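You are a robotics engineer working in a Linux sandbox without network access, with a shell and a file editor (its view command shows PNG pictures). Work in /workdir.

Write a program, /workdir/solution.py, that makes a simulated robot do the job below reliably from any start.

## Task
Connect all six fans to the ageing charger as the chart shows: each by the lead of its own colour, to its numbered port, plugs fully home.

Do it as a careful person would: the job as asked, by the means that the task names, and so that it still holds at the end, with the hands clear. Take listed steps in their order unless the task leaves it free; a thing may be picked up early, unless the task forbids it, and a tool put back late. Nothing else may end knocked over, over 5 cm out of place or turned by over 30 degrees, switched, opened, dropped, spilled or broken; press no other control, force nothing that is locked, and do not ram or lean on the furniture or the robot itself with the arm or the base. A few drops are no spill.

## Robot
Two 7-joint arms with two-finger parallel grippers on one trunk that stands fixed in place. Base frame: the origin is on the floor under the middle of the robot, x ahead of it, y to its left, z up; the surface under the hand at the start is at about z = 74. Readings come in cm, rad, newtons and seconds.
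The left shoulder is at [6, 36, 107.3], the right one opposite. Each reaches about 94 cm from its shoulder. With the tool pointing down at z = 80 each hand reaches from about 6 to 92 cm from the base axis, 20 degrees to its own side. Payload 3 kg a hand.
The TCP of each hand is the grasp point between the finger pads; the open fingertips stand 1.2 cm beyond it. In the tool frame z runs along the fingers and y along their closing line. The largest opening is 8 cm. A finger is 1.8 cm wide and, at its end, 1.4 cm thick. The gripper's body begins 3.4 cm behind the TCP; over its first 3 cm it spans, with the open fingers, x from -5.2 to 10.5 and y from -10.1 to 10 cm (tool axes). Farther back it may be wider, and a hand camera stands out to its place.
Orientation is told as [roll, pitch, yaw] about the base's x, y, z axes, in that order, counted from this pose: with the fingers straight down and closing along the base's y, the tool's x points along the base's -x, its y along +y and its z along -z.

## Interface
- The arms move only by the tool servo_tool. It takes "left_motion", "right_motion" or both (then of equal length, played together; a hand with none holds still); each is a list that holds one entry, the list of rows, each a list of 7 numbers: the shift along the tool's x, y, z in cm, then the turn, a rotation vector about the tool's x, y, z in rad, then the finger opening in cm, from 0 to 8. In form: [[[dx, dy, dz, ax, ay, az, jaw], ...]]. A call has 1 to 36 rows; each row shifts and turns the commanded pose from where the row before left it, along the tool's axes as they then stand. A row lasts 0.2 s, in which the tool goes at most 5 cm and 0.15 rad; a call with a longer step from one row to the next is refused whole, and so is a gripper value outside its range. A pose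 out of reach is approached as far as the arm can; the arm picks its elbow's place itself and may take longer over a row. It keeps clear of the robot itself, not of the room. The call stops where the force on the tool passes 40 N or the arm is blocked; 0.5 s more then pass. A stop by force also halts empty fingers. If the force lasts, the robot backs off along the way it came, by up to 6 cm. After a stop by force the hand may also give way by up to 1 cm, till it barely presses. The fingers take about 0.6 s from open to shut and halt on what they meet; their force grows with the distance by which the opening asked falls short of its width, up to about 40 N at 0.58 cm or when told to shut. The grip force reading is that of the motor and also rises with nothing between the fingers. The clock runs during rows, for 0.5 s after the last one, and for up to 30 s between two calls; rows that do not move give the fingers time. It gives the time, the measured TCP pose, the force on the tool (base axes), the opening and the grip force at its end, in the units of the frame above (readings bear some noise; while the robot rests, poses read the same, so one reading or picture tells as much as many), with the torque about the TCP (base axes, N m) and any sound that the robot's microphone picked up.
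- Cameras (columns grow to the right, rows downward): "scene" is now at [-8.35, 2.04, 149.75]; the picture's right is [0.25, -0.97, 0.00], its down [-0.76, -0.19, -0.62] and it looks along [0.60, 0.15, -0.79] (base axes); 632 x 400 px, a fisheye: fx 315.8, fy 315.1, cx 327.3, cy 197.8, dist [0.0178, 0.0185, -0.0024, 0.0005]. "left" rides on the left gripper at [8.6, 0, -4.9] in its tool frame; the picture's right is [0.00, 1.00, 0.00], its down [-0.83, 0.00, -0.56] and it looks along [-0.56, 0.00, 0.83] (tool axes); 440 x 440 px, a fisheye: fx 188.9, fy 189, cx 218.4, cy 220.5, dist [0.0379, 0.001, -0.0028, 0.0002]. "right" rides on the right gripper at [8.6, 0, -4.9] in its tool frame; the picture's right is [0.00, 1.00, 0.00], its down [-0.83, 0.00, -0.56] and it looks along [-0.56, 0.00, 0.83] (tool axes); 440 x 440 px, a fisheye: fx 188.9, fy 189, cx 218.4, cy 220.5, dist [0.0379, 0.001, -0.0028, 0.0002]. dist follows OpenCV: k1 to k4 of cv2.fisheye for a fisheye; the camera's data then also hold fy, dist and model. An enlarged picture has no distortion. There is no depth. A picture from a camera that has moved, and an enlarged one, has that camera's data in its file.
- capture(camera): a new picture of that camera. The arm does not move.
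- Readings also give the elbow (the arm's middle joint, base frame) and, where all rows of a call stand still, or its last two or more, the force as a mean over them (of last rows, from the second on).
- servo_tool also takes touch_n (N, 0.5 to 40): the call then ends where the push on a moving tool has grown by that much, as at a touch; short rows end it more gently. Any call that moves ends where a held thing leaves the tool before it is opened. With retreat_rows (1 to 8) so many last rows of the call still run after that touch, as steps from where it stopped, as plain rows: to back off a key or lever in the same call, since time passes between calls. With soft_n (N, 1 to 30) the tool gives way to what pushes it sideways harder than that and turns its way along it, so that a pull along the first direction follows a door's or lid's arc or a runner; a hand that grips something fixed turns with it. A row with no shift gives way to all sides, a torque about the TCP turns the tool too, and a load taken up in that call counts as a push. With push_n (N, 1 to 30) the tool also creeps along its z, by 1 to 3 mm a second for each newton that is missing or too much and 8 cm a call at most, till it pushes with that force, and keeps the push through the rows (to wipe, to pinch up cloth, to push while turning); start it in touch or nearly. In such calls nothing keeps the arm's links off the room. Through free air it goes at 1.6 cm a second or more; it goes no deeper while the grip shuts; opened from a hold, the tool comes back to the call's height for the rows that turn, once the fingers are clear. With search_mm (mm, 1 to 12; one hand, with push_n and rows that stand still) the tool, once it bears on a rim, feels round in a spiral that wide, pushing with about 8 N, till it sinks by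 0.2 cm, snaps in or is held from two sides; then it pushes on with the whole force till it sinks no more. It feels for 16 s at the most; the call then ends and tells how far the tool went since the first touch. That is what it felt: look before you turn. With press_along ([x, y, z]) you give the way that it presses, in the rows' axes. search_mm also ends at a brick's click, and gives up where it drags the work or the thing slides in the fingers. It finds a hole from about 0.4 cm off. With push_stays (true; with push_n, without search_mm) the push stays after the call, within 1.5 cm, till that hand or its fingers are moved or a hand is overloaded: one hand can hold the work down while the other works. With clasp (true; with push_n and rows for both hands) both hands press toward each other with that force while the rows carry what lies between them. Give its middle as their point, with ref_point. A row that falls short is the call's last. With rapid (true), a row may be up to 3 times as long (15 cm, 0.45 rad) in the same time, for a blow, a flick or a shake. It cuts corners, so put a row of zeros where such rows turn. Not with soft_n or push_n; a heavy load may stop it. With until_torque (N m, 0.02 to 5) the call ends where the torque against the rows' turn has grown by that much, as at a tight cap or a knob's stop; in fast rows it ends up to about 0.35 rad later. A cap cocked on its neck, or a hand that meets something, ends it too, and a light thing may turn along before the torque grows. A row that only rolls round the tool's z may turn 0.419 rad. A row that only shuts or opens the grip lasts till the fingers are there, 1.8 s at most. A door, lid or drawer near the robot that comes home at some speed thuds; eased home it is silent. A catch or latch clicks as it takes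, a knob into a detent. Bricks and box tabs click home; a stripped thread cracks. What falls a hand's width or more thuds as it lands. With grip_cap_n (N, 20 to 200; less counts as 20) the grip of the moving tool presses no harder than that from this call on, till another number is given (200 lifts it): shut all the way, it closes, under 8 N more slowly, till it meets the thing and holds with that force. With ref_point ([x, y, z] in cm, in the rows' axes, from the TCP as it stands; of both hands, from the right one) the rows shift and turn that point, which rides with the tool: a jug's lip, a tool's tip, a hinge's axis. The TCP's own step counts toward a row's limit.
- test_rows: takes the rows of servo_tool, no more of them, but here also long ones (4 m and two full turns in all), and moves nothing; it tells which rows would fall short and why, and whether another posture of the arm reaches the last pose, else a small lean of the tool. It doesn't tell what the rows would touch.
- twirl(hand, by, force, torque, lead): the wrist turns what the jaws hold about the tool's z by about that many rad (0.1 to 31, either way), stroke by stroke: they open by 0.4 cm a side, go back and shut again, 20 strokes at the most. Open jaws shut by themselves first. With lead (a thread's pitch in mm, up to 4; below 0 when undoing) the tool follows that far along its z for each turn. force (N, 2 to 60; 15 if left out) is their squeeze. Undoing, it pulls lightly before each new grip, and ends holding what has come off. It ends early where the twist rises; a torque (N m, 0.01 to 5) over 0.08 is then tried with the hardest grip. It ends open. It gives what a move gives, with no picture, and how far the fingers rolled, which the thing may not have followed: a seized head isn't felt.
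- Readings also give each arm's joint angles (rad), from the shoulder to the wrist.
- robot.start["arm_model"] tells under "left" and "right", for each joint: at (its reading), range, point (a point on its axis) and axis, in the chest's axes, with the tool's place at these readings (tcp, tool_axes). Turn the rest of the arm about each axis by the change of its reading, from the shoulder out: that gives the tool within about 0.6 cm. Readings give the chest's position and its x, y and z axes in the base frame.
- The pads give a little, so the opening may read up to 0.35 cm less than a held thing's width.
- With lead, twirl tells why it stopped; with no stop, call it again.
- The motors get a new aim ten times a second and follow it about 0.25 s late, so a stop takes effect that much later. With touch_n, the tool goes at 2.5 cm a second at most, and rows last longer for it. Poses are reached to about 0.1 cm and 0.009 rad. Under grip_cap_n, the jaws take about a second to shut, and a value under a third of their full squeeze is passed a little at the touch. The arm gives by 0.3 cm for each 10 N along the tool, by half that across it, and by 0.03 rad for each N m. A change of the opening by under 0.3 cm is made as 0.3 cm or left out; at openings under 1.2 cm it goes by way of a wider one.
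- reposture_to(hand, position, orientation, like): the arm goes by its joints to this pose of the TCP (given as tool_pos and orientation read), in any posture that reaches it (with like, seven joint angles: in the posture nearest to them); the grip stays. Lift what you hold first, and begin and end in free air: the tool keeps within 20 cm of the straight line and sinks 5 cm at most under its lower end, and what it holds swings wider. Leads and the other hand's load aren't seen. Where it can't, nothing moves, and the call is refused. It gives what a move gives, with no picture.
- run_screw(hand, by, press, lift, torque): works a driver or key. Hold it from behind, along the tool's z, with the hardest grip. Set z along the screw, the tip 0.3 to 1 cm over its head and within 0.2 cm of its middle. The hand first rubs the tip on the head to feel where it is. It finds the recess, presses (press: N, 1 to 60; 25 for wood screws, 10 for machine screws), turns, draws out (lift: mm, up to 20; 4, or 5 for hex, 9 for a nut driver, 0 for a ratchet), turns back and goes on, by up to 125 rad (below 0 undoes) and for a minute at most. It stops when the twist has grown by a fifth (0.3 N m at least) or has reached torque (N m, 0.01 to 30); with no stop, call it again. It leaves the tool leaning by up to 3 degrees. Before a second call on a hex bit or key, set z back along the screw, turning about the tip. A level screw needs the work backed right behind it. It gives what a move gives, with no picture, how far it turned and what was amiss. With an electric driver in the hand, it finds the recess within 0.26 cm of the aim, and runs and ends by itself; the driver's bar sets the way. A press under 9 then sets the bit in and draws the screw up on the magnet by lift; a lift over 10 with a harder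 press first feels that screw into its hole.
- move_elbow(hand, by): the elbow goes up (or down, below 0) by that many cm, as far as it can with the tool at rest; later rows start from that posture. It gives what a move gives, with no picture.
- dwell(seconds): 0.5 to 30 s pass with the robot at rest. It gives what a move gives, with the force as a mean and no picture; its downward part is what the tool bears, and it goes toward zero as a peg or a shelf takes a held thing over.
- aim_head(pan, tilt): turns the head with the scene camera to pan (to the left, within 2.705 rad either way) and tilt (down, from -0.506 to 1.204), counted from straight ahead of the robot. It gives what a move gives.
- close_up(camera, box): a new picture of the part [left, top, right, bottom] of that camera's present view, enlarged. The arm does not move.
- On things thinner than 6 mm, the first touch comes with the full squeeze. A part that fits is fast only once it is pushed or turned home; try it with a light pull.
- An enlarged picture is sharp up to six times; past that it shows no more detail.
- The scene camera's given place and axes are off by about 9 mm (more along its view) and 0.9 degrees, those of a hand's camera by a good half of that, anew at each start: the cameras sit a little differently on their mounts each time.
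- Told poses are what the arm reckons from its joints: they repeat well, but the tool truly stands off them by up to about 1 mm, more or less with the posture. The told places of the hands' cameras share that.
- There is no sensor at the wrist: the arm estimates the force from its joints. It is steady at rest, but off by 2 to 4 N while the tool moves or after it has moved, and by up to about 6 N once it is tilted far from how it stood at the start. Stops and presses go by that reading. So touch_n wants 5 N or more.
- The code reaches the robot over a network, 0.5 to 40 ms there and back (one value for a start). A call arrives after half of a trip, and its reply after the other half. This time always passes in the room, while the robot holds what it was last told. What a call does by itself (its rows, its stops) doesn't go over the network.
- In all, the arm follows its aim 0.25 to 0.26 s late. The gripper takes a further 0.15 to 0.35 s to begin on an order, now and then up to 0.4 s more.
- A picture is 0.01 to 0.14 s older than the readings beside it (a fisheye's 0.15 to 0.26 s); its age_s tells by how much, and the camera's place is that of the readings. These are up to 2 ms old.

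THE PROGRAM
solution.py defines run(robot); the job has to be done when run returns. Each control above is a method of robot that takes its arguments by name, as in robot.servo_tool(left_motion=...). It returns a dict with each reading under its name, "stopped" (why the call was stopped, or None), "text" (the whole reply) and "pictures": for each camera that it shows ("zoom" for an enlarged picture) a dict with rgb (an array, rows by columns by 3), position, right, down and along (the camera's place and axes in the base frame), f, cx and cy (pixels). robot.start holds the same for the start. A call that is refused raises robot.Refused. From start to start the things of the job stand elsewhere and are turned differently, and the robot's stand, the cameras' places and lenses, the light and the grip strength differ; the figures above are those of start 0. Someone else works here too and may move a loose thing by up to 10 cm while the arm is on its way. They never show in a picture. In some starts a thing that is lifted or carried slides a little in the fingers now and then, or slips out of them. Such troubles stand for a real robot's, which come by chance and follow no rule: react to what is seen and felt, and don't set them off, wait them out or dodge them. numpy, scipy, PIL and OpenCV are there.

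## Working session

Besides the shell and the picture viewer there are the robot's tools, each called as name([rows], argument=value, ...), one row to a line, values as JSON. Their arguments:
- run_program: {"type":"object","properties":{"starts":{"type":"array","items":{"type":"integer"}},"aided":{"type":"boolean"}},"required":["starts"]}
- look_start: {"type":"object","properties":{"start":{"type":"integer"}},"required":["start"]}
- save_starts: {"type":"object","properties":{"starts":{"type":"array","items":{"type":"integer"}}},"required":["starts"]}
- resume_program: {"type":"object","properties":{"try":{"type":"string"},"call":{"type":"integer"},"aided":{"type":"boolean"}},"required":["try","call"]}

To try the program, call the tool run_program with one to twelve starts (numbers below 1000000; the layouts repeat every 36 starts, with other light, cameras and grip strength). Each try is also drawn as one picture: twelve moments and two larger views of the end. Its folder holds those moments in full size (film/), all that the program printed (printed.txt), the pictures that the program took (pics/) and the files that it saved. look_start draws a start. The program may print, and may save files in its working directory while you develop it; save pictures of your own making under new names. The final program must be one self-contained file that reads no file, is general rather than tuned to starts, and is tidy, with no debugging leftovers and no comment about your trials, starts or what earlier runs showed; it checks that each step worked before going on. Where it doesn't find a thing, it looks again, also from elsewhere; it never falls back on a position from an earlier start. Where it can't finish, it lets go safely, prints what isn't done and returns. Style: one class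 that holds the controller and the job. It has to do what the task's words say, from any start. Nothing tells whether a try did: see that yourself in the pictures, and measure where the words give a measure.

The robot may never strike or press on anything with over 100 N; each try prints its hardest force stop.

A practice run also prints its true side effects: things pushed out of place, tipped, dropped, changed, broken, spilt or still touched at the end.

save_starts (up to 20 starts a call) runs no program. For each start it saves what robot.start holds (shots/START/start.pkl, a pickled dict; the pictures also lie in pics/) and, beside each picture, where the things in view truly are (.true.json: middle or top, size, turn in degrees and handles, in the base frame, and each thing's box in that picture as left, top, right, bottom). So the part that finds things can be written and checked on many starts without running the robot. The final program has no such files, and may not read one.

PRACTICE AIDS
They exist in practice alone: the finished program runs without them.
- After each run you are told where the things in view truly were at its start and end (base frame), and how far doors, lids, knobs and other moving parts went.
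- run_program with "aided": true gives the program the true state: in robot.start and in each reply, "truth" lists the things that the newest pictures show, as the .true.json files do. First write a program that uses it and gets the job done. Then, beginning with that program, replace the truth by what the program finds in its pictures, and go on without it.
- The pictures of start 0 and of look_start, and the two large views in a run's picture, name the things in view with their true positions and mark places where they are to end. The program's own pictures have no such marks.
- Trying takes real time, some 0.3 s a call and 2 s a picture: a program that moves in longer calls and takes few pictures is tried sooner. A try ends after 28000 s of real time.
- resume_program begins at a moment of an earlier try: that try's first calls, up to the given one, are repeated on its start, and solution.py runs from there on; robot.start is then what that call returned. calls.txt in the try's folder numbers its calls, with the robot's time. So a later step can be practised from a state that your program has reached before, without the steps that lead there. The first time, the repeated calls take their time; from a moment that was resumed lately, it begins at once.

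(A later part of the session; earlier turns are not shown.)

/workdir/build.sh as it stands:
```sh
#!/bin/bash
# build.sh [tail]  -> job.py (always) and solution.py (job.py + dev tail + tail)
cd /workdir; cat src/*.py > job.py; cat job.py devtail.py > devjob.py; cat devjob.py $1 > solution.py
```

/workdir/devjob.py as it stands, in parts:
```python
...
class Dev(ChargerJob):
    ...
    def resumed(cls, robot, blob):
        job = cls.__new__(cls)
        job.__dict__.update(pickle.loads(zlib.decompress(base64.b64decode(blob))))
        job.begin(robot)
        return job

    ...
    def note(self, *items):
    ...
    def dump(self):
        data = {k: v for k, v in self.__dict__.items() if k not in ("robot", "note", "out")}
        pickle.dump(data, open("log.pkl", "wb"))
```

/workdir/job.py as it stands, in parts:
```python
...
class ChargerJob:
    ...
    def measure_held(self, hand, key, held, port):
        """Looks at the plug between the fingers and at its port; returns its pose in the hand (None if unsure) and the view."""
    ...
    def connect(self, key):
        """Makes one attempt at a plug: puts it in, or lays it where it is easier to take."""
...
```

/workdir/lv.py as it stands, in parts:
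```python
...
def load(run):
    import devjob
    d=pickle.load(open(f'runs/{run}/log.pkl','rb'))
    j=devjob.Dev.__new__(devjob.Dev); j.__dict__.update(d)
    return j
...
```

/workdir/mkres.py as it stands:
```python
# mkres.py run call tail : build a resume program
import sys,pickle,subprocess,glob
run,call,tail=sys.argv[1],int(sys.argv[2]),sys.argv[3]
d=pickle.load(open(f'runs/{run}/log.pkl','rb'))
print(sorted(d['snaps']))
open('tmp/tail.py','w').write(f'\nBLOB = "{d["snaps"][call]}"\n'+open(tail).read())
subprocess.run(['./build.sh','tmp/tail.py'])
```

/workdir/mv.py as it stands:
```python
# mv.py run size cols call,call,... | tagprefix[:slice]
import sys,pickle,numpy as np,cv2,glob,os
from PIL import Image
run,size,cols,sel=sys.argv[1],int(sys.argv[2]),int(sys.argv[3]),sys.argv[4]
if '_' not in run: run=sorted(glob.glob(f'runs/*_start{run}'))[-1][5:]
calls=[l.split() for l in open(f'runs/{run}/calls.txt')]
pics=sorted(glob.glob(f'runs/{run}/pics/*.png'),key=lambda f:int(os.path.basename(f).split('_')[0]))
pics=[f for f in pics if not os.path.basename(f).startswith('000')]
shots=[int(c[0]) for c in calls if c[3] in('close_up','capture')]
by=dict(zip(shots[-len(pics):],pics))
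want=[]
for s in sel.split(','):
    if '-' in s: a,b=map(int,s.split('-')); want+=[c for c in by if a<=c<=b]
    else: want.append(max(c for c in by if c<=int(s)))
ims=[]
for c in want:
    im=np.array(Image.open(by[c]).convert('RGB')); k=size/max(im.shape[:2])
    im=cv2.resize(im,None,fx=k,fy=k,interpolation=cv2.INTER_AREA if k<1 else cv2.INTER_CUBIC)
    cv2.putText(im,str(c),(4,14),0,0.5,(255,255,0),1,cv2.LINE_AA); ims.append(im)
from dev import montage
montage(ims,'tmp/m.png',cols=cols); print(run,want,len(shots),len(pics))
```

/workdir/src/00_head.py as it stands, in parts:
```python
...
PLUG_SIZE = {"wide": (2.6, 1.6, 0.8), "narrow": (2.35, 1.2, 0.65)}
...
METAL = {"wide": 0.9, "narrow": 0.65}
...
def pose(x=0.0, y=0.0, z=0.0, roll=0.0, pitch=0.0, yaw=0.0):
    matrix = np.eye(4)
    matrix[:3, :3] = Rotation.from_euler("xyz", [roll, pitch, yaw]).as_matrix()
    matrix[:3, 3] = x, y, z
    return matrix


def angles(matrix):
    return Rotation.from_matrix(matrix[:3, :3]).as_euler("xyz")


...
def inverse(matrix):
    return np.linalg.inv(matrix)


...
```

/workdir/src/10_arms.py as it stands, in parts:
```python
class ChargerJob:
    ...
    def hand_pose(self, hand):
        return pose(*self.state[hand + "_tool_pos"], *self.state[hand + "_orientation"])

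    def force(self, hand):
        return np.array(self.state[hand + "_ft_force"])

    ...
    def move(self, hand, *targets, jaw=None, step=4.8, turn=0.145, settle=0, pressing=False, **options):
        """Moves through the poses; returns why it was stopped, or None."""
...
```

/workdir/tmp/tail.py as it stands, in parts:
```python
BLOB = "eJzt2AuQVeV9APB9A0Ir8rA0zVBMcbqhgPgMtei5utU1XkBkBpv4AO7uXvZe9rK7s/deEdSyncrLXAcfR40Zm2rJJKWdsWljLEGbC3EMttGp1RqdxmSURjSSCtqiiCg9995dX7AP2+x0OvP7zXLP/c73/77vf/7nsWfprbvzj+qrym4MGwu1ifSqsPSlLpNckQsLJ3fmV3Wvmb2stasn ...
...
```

View /workdir/tmp/m.png

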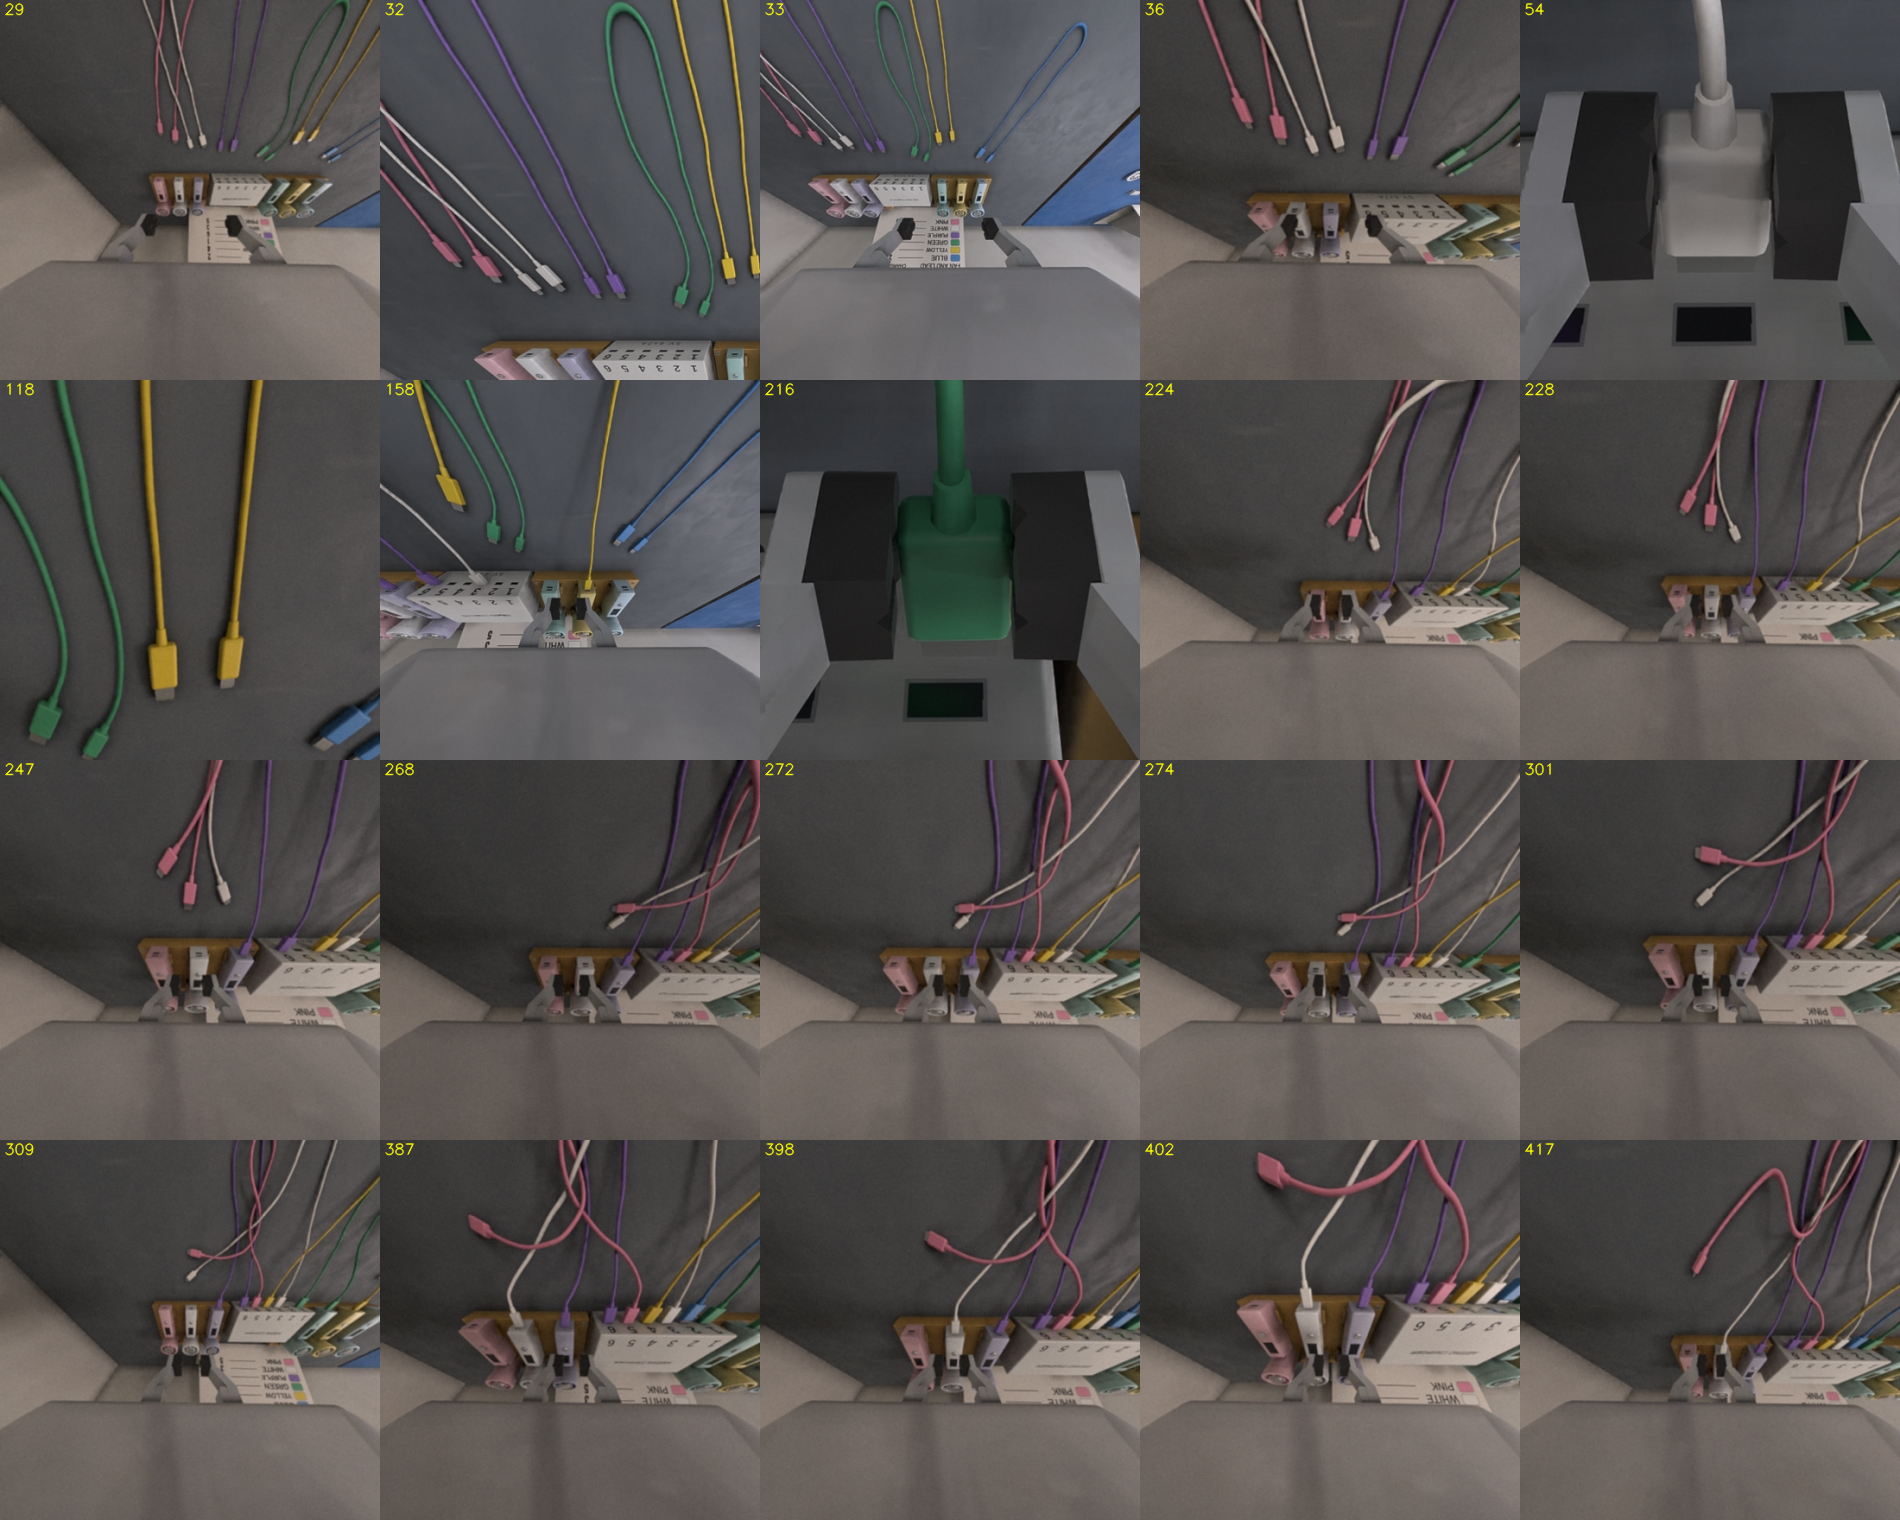

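```bash
cd /workdir && grep -E "#(7[0-9]|8[0-9]|33[0-9]|34[0-3]) " runs/024_start13/notes.txt | cut -c1-200; python3 mv.py 3 380 5 33,53,73,156,177,203,223 ; cp tmp/m.png tmp/m1.png; python3 mv.py 13 380 5 75,80,85,334,337,346,565; python3 - <<'EOF'
from PIL import Image
a,b=Image.open('tmp/m1.png'),Image.open('tmp/m.png')
c=Image.new('RGB',(a.width,a.height+b.height)); c.paste(a,(0,0)); c.paste(b,(0,a.height)); c.save('tmp/m.png')
import pickle
s=pickle.load(open('shots/0/start.pkl','rb'))
print(s['arm_model']['left']['range'], s['arm_model']['right']['range'])
EOF
```

```text
116 #71 down [ 0.025  0.082 -0.044] [-0.04  -0.089  0.079]
117 #72 took 1.12 [ 0.829  0.    -1.051]
120 #75 held 1.0 1.12 [ 0.983 -0.06  -1.007] [-0.002 -0.032  0.001] prior [ 0.829  0.    -1.051] [0.    0.001 0.   ]
120 #75 mouth [0.   0.   0.03]
125 #77 stopped stopped in row 12  touch 27
125 #77 push [ 0.165 -0.014] [-0.221  0.116 -0.004] [-3.4 -0.8 -1.8] None
128 #80 held 0.905 1.12 [ 0.969 -0.063 -0.98 ] [-0.003 -0.065  0.   ] prior [ 0.983 -0.06  -1.007] [-0.002 -0.032  0.001]
128 #80 mouth [0.   0.11 0.1 ]
132 #82 stopped stopped in row 13  touch 27
132 #82 push [ 0.095 -0.09 ] [-0.167  0.076 -0.171] [-1.2 -1.3  2.1] None
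136 #85 held 0.682 1.12 [ 1.048 -0.072 -0.954] [-0.004 -0.081  0.   ] prior [ 0.969 -0.063 -0.98 ] [-0.003 -0.065  0.   ]
136 #85 mouth [0.   0.07 0.1 ]
140 #87 push [-0.046 -0.036] [ 0.541  0.018 -0.151] [-9.1 -0.7  0.4] snap
469 #330 down [-0.16  -0.24  -0.157] [ 0.006 -0.031 -0.031]
470 #331 took 1.51 [ 1.795  0.    -0.821]
476 #334 held 1.0 1.51 [ 1.851  0.005 -0.806] [-0.003 -0.02  -0.001] prior [ 1.795  0.    -0.821] [ 0.    -0.003  0.   ]
476 #334 mouth [ 0.   -0.01 -0.02]
481 #336 stopped stopped in row 15  touch 27
481 #336 push [-0.263  0.024] [-0.242 -0.059 -0.288] [-2.6 -0.6  1.3] None
481 #337 held 0.943 1.51 [ 1.845  0.058 -0.748] [-0.009 -0.104  0.004] prior [ 1.851  0.005 -0.806] [-0.003 -0.02  -0.001]
487 #341 stopped stopped in row 8 ( touch 24
487 #341 press ('blue', 'wide') [-0.503 -0.087 -0.22 ] [-3.6  0.2 -0.5] None
024_start3 [33, 53, 73, 149, 177, 203, 223] 175 175
024_start13 [75, 80, 85, 334, 337, 346, 564] 303 303
[[-2.86234, 2.86234], [-1.72788, 1.72788], [-2.86234, 2.86234], [0.10472, 3.03687], [-2.86234, 2.86234], [-0.57596, 3.12414], [-3.64774, 2.07694]] [[-2.86234, 2.86234], [-1.72788, 1.72788], [-2.86234, 2.86234], [0.10472, 3.03687], [-2.86234, 2.86234], [-0.57596, 3.12414], [-3.64774, 2.07694]]
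```

View /workdir/tmp/m.png

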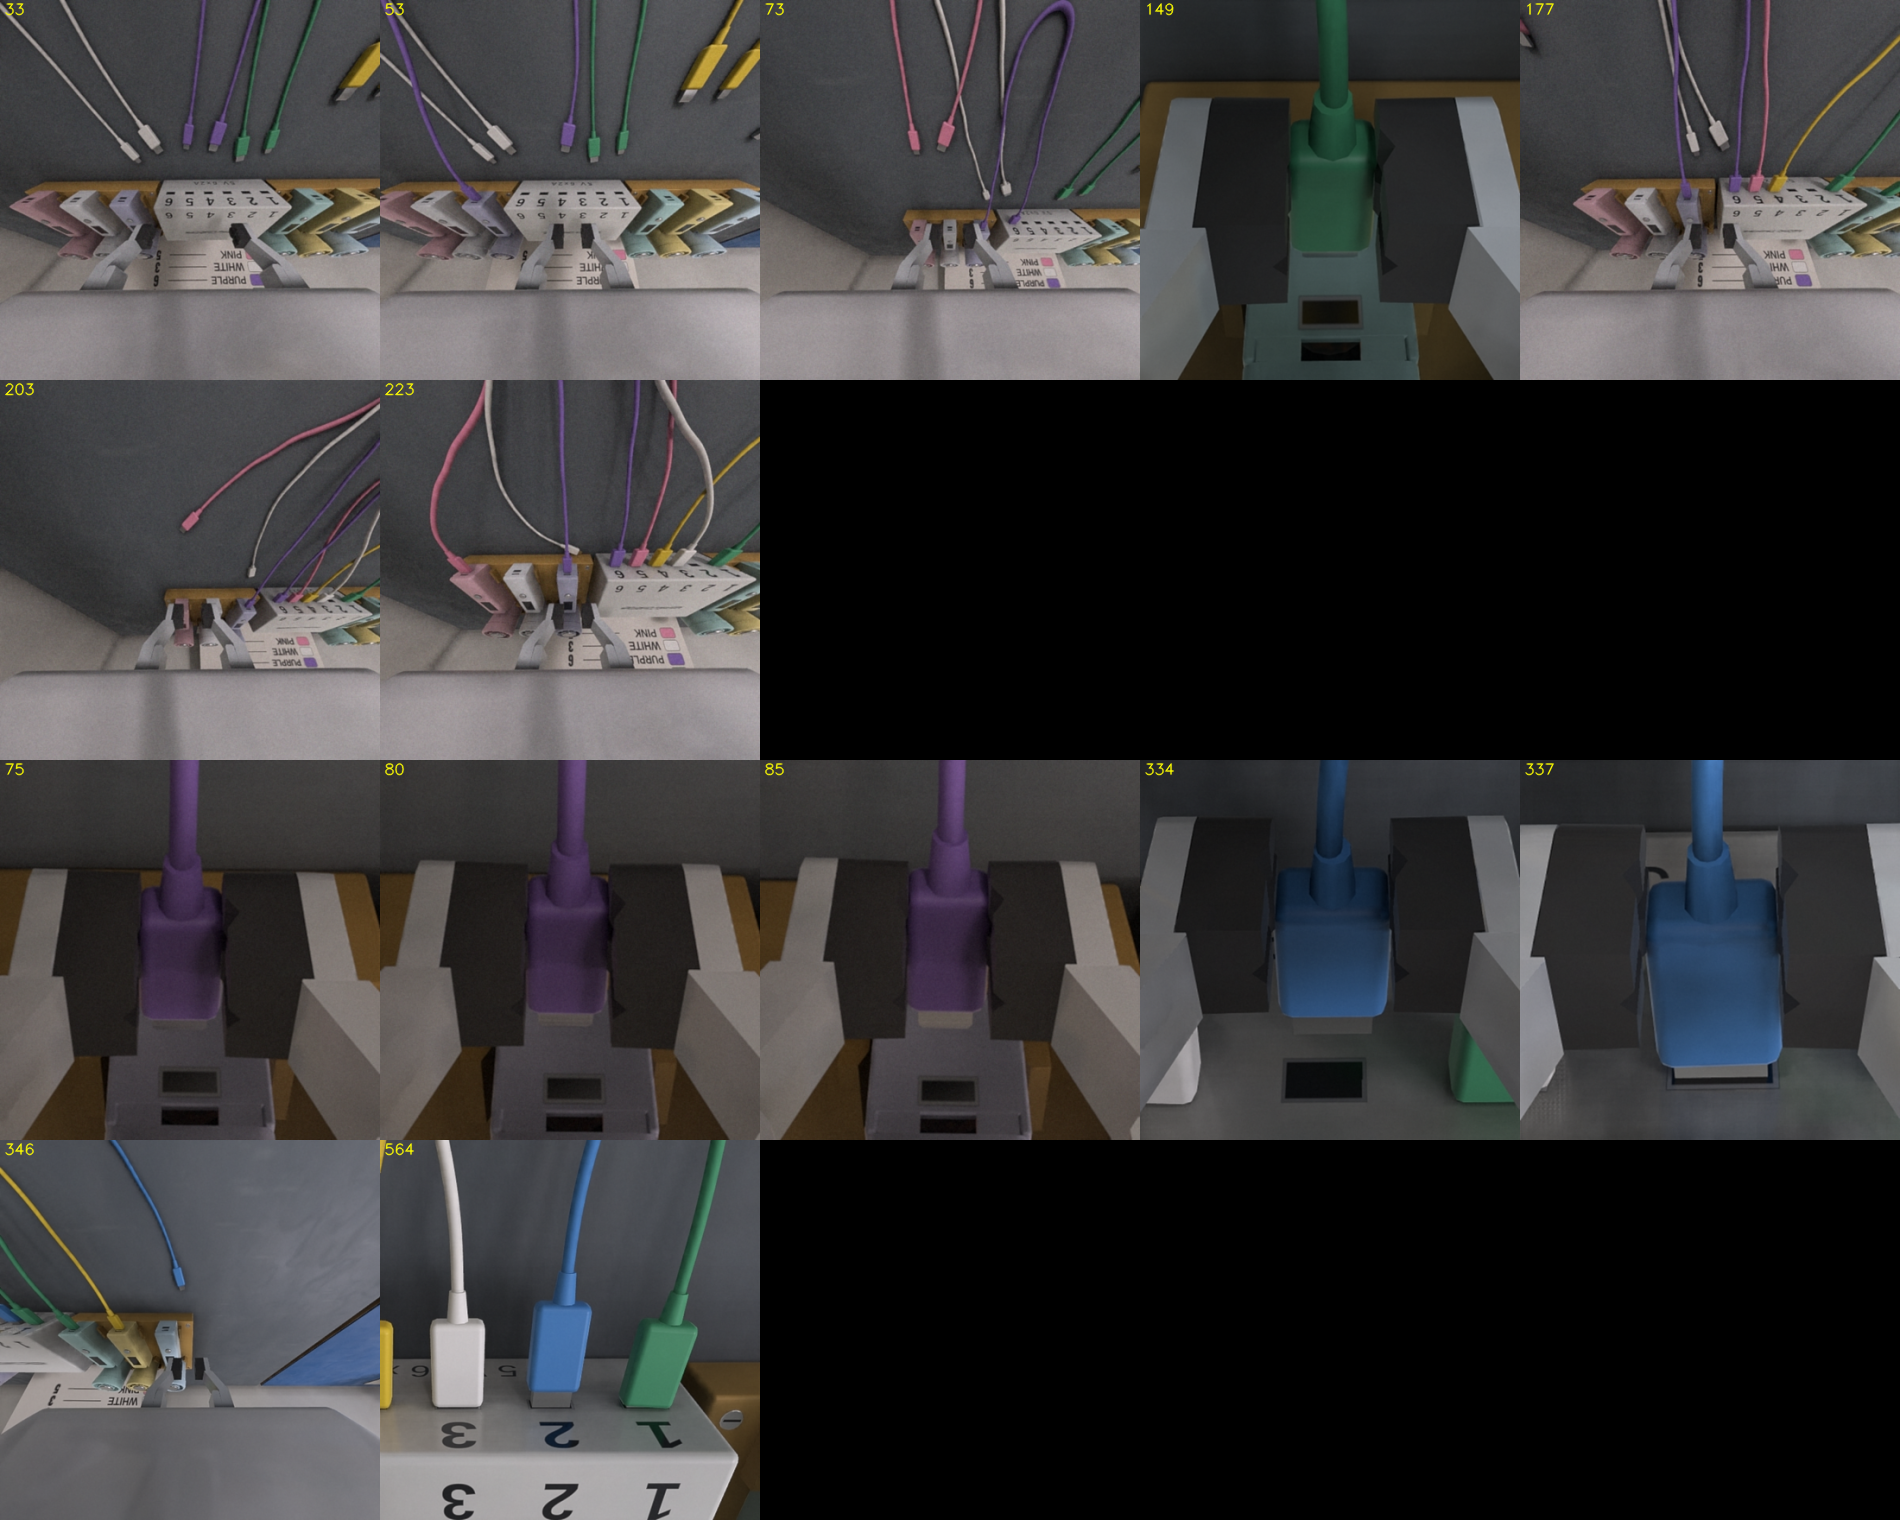

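```bash
cd /workdir && cat > t4.py <<'EOF'


class X(Dev):
    def push_in(self, hand, key, held, port):
        metal = METAL[key[1]]

        def at(depth):
            return port @ pose(x=depth - metal - PLUG_SIZE[key[1]][0] / 2) @ inverse(held)

        self.move(hand, at(-0.5), step=0.8, settle=2)
        lag = pose(*(at(-0.5) - self.hand_pose(hand))[:3, 3] * [0, 1, 1])
        self.note("lag", lag[:3, 3])
        for d in np.arange(-0.3, 2.3, 0.17):
            st = self.move(hand, lag @ at(d), step=0.2, settle=2, pressing=True)
            r = inverse(at(0)) @ self.hand_pose(hand)
            self.note("cmd", d, r[:3, 3], angles(r), self.force(hand), self.state.get("heard"))
            if st: break
        self.measure_held(hand, key, held, port)
        raise StopIteration


def run(robot):
    job = X.resumed(robot, BLOB)
    try:
        job.connect(("blue", "wide"))
    except StopIteration:
        pass
    job.dump()
EOF
python3 mkres.py 024_start13 318 t4.py >/dev/null
```

```text
(no output)
```

resume_program(try="runs/024_start13", call=318)

```text
start 13: the program ran to its end; ended at 494 s after 34 calls; force stops 0; side effects: ageing blue lead a is still touched; picture: runs/025_start13/film.png
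truly, at the start (base frame, cm): blue charge lead middle [58.4, 37.6, 74.2]; blue wide plug middle [69.7, 29.4, 74.4], turned -118.0 degrees; blue narrow plug middle [71.5, 32.9, 74.4], turned -118.0 degrees; yellow charge lead middle [51.6, 15.9, 74.2]; yellow wide plug middle [65.6, 16.0, 74.4], turned -81.0 degrees; yellow narrow plug middle [64.9, 19.9, 74.4], turned -81.0 degrees; green charge lead middle [57.4, 10.0, 74.2]; green wide plug middle [69.4, 7.8, 74.4], turned -120.0 degrees; green narrow plug middle [71.4, 11.3, 74.4], turned -120.0 degrees; purple charge lead middle [54.1, -4.9, 74.2]; purple wide plug middle [67.7, -2.0, 74.4], turned -86.0 degrees; purple narrow plug middle [67.9, -6.0, 74.4], turned -86.0 degrees; white charge lead middle [54.1, -18.2, 74.4]; white wide plug middle [66.6, -11.7, 74.4], turned -69.0 degrees; white narrow plug middle [67.5, -15.6, 74.4], turned -72.0 degrees; pink charge lead middle [51.1, -19.0, 74.2]
truly, at the end (base frame, cm): blue charge lead middle [62.3, 18.0, 75.1]; blue wide plug middle [76.8, 6.5, 77.9], turned -89.0 degrees; blue narrow plug middle [72.0, 32.5, 74.4], turned -77.0 degrees; yellow charge lead middle [64.4, 12.4, 76.2]; yellow wide plug middle [76.7, 0.6, 78.0], turned -96.0 degrees; yellow narrow plug middle [76.9, 23.4, 79.0], turned -90.0 degrees; green charge lead middle [63.6, 12.6, 75.7]; green wide plug middle [76.8, 9.5, 78.0], turned -90.0 degrees; green narrow plug middle [76.9, 16.4, 79.0], turned -90.0 degrees; purple charge lead middle [64.0, -9.5, 75.3]; purple wide plug middle [76.7, -5.6, 78.0], turned -86.0 degrees; purple narrow plug middle [76.8, -12.3, 78.9], turned -95.0 degrees; white charge lead middle [64.0, -6.6, 75.1]; white wide plug middle [76.7, 3.4,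 77.9], turned -89.0 degrees; white narrow plug middle [71.1, -24.2, 74.4], turned -141.0 degrees; pink charge lead middle [64.9, -11.0, 75.6]
```

```bash
cd /workdir && cut -c1-200 $(ls -d runs/*_start13 | tail -1)/notes.txt
```

```text
463 #327 inspect ('blue', 'wide') left 1.0 [-8.296 27.424  0.411] [ 0.048  0.02  -0.482]
463 #327 grip (np.float64(-0.01), (-1.8, 0.12), np.float64(2.4), np.True_, array([-0.048,  0.   , -0.   ]))
463 #327 entry None
468 #330 down [-0.156 -0.218 -0.079] [0.003 0.068 0.082]
470 #331 took 1.51 [ 1.786  0.    -0.975]
474 #334 held 1.0 1.51 [ 1.877 -0.003 -0.953] [ 0.001 -0.02  -0.002] prior [ 1.786  0.    -0.975] [0.    0.001 0.   ]
474 #334 mouth [-0.    0.03  0.02]
476 #335 lag [-0.    -0.243 -0.039]
477 #336 cmd -0.3 [-0.234 -0.016 -0.055] [ 0.006 -0.006  0.001] [ 0.3 -0.5 -1.1] None
478 #337 cmd -0.13 [-0.014 -0.037 -0.071] [ 0.006 -0.006  0.001] [-0.3 -0.6 -0.5] None
479 #338 cmd 0.04 [ 0.126 -0.038 -0.028] [ 0.006 -0.006  0.001] [-1.2 -0.3 -0.6] None
480 #339 cmd 0.21 [ 0.226 -0.088 -0.036] [ 0.008 -0.004  0.001] [-5.6  0.2  0.4] None
482 #340 cmd 0.38 [ 0.346 -0.008 -0.024] [ 0.008 -0.004  0.002] [-7.8  1.2  0.8] None
483 #341 cmd 0.55 [ 0.386  0.002 -0.023] [ 0.008 -0.003  0.002] [-11.1   1.7   1.8] None
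484 #342 cmd 0.72 [ 0.536 -0.049 -0.04 ] [ 0.008 -0.003  0.002] [-11.6   1.6   2.2] None
485 #343 cmd 0.89 [ 0.586 -0.069 -0.059] [ 0.008 -0.001  0.002] [-14.2   2.2   2.7] None
486 #344 cmd 1.06 [ 0.638 -0.099 -0.148] [ 0.01   0.003 -0.001] [-19.    2.7   3.2] None
487 #345 cmd 1.23 [ 0.659 -0.089 -0.177] [ 0.008  0.004 -0.005] [-21.9   2.2   3.6] None
488 #346 cmd 1.4 [ 1.109 -0.051 -0.168] [ 0.008  0.003 -0.001] [-16.    1.7   1.6] snap
489 #347 cmd 1.57 [ 1.109 -0.061 -0.168] [ 0.01   0.005 -0.   ] [-20.8   3.8   3.1] None
490 #348 cmd 1.74 [ 1.159 -0.061 -0.207] [0.012 0.008 0.001] [-22.5   4.4   3. ] None
492 #349 cmd 1.91 [ 1.31  -0.051 -0.224] [0.01  0.008 0.001] [-22.7   4.6   2.4] None
493 #350 cmd 2.08 [ 1.47  -0.042 -0.251] [0.01  0.008 0.001] [-22.9   4.5   2.2] None
494 #351 cmd 2.25 [ 1.65  -0.072 -0.247] [0.012 0.01  0.001] [-26.2   5.7   2.6] None
494 #352 held 1.0 1.51 [ 1.473  0.004 -0.956] [-0.001 -0.085 -0.   ] prior [ 1.877 -0.003 -0.953] [ 0.001 -0.02  -0.002]
```

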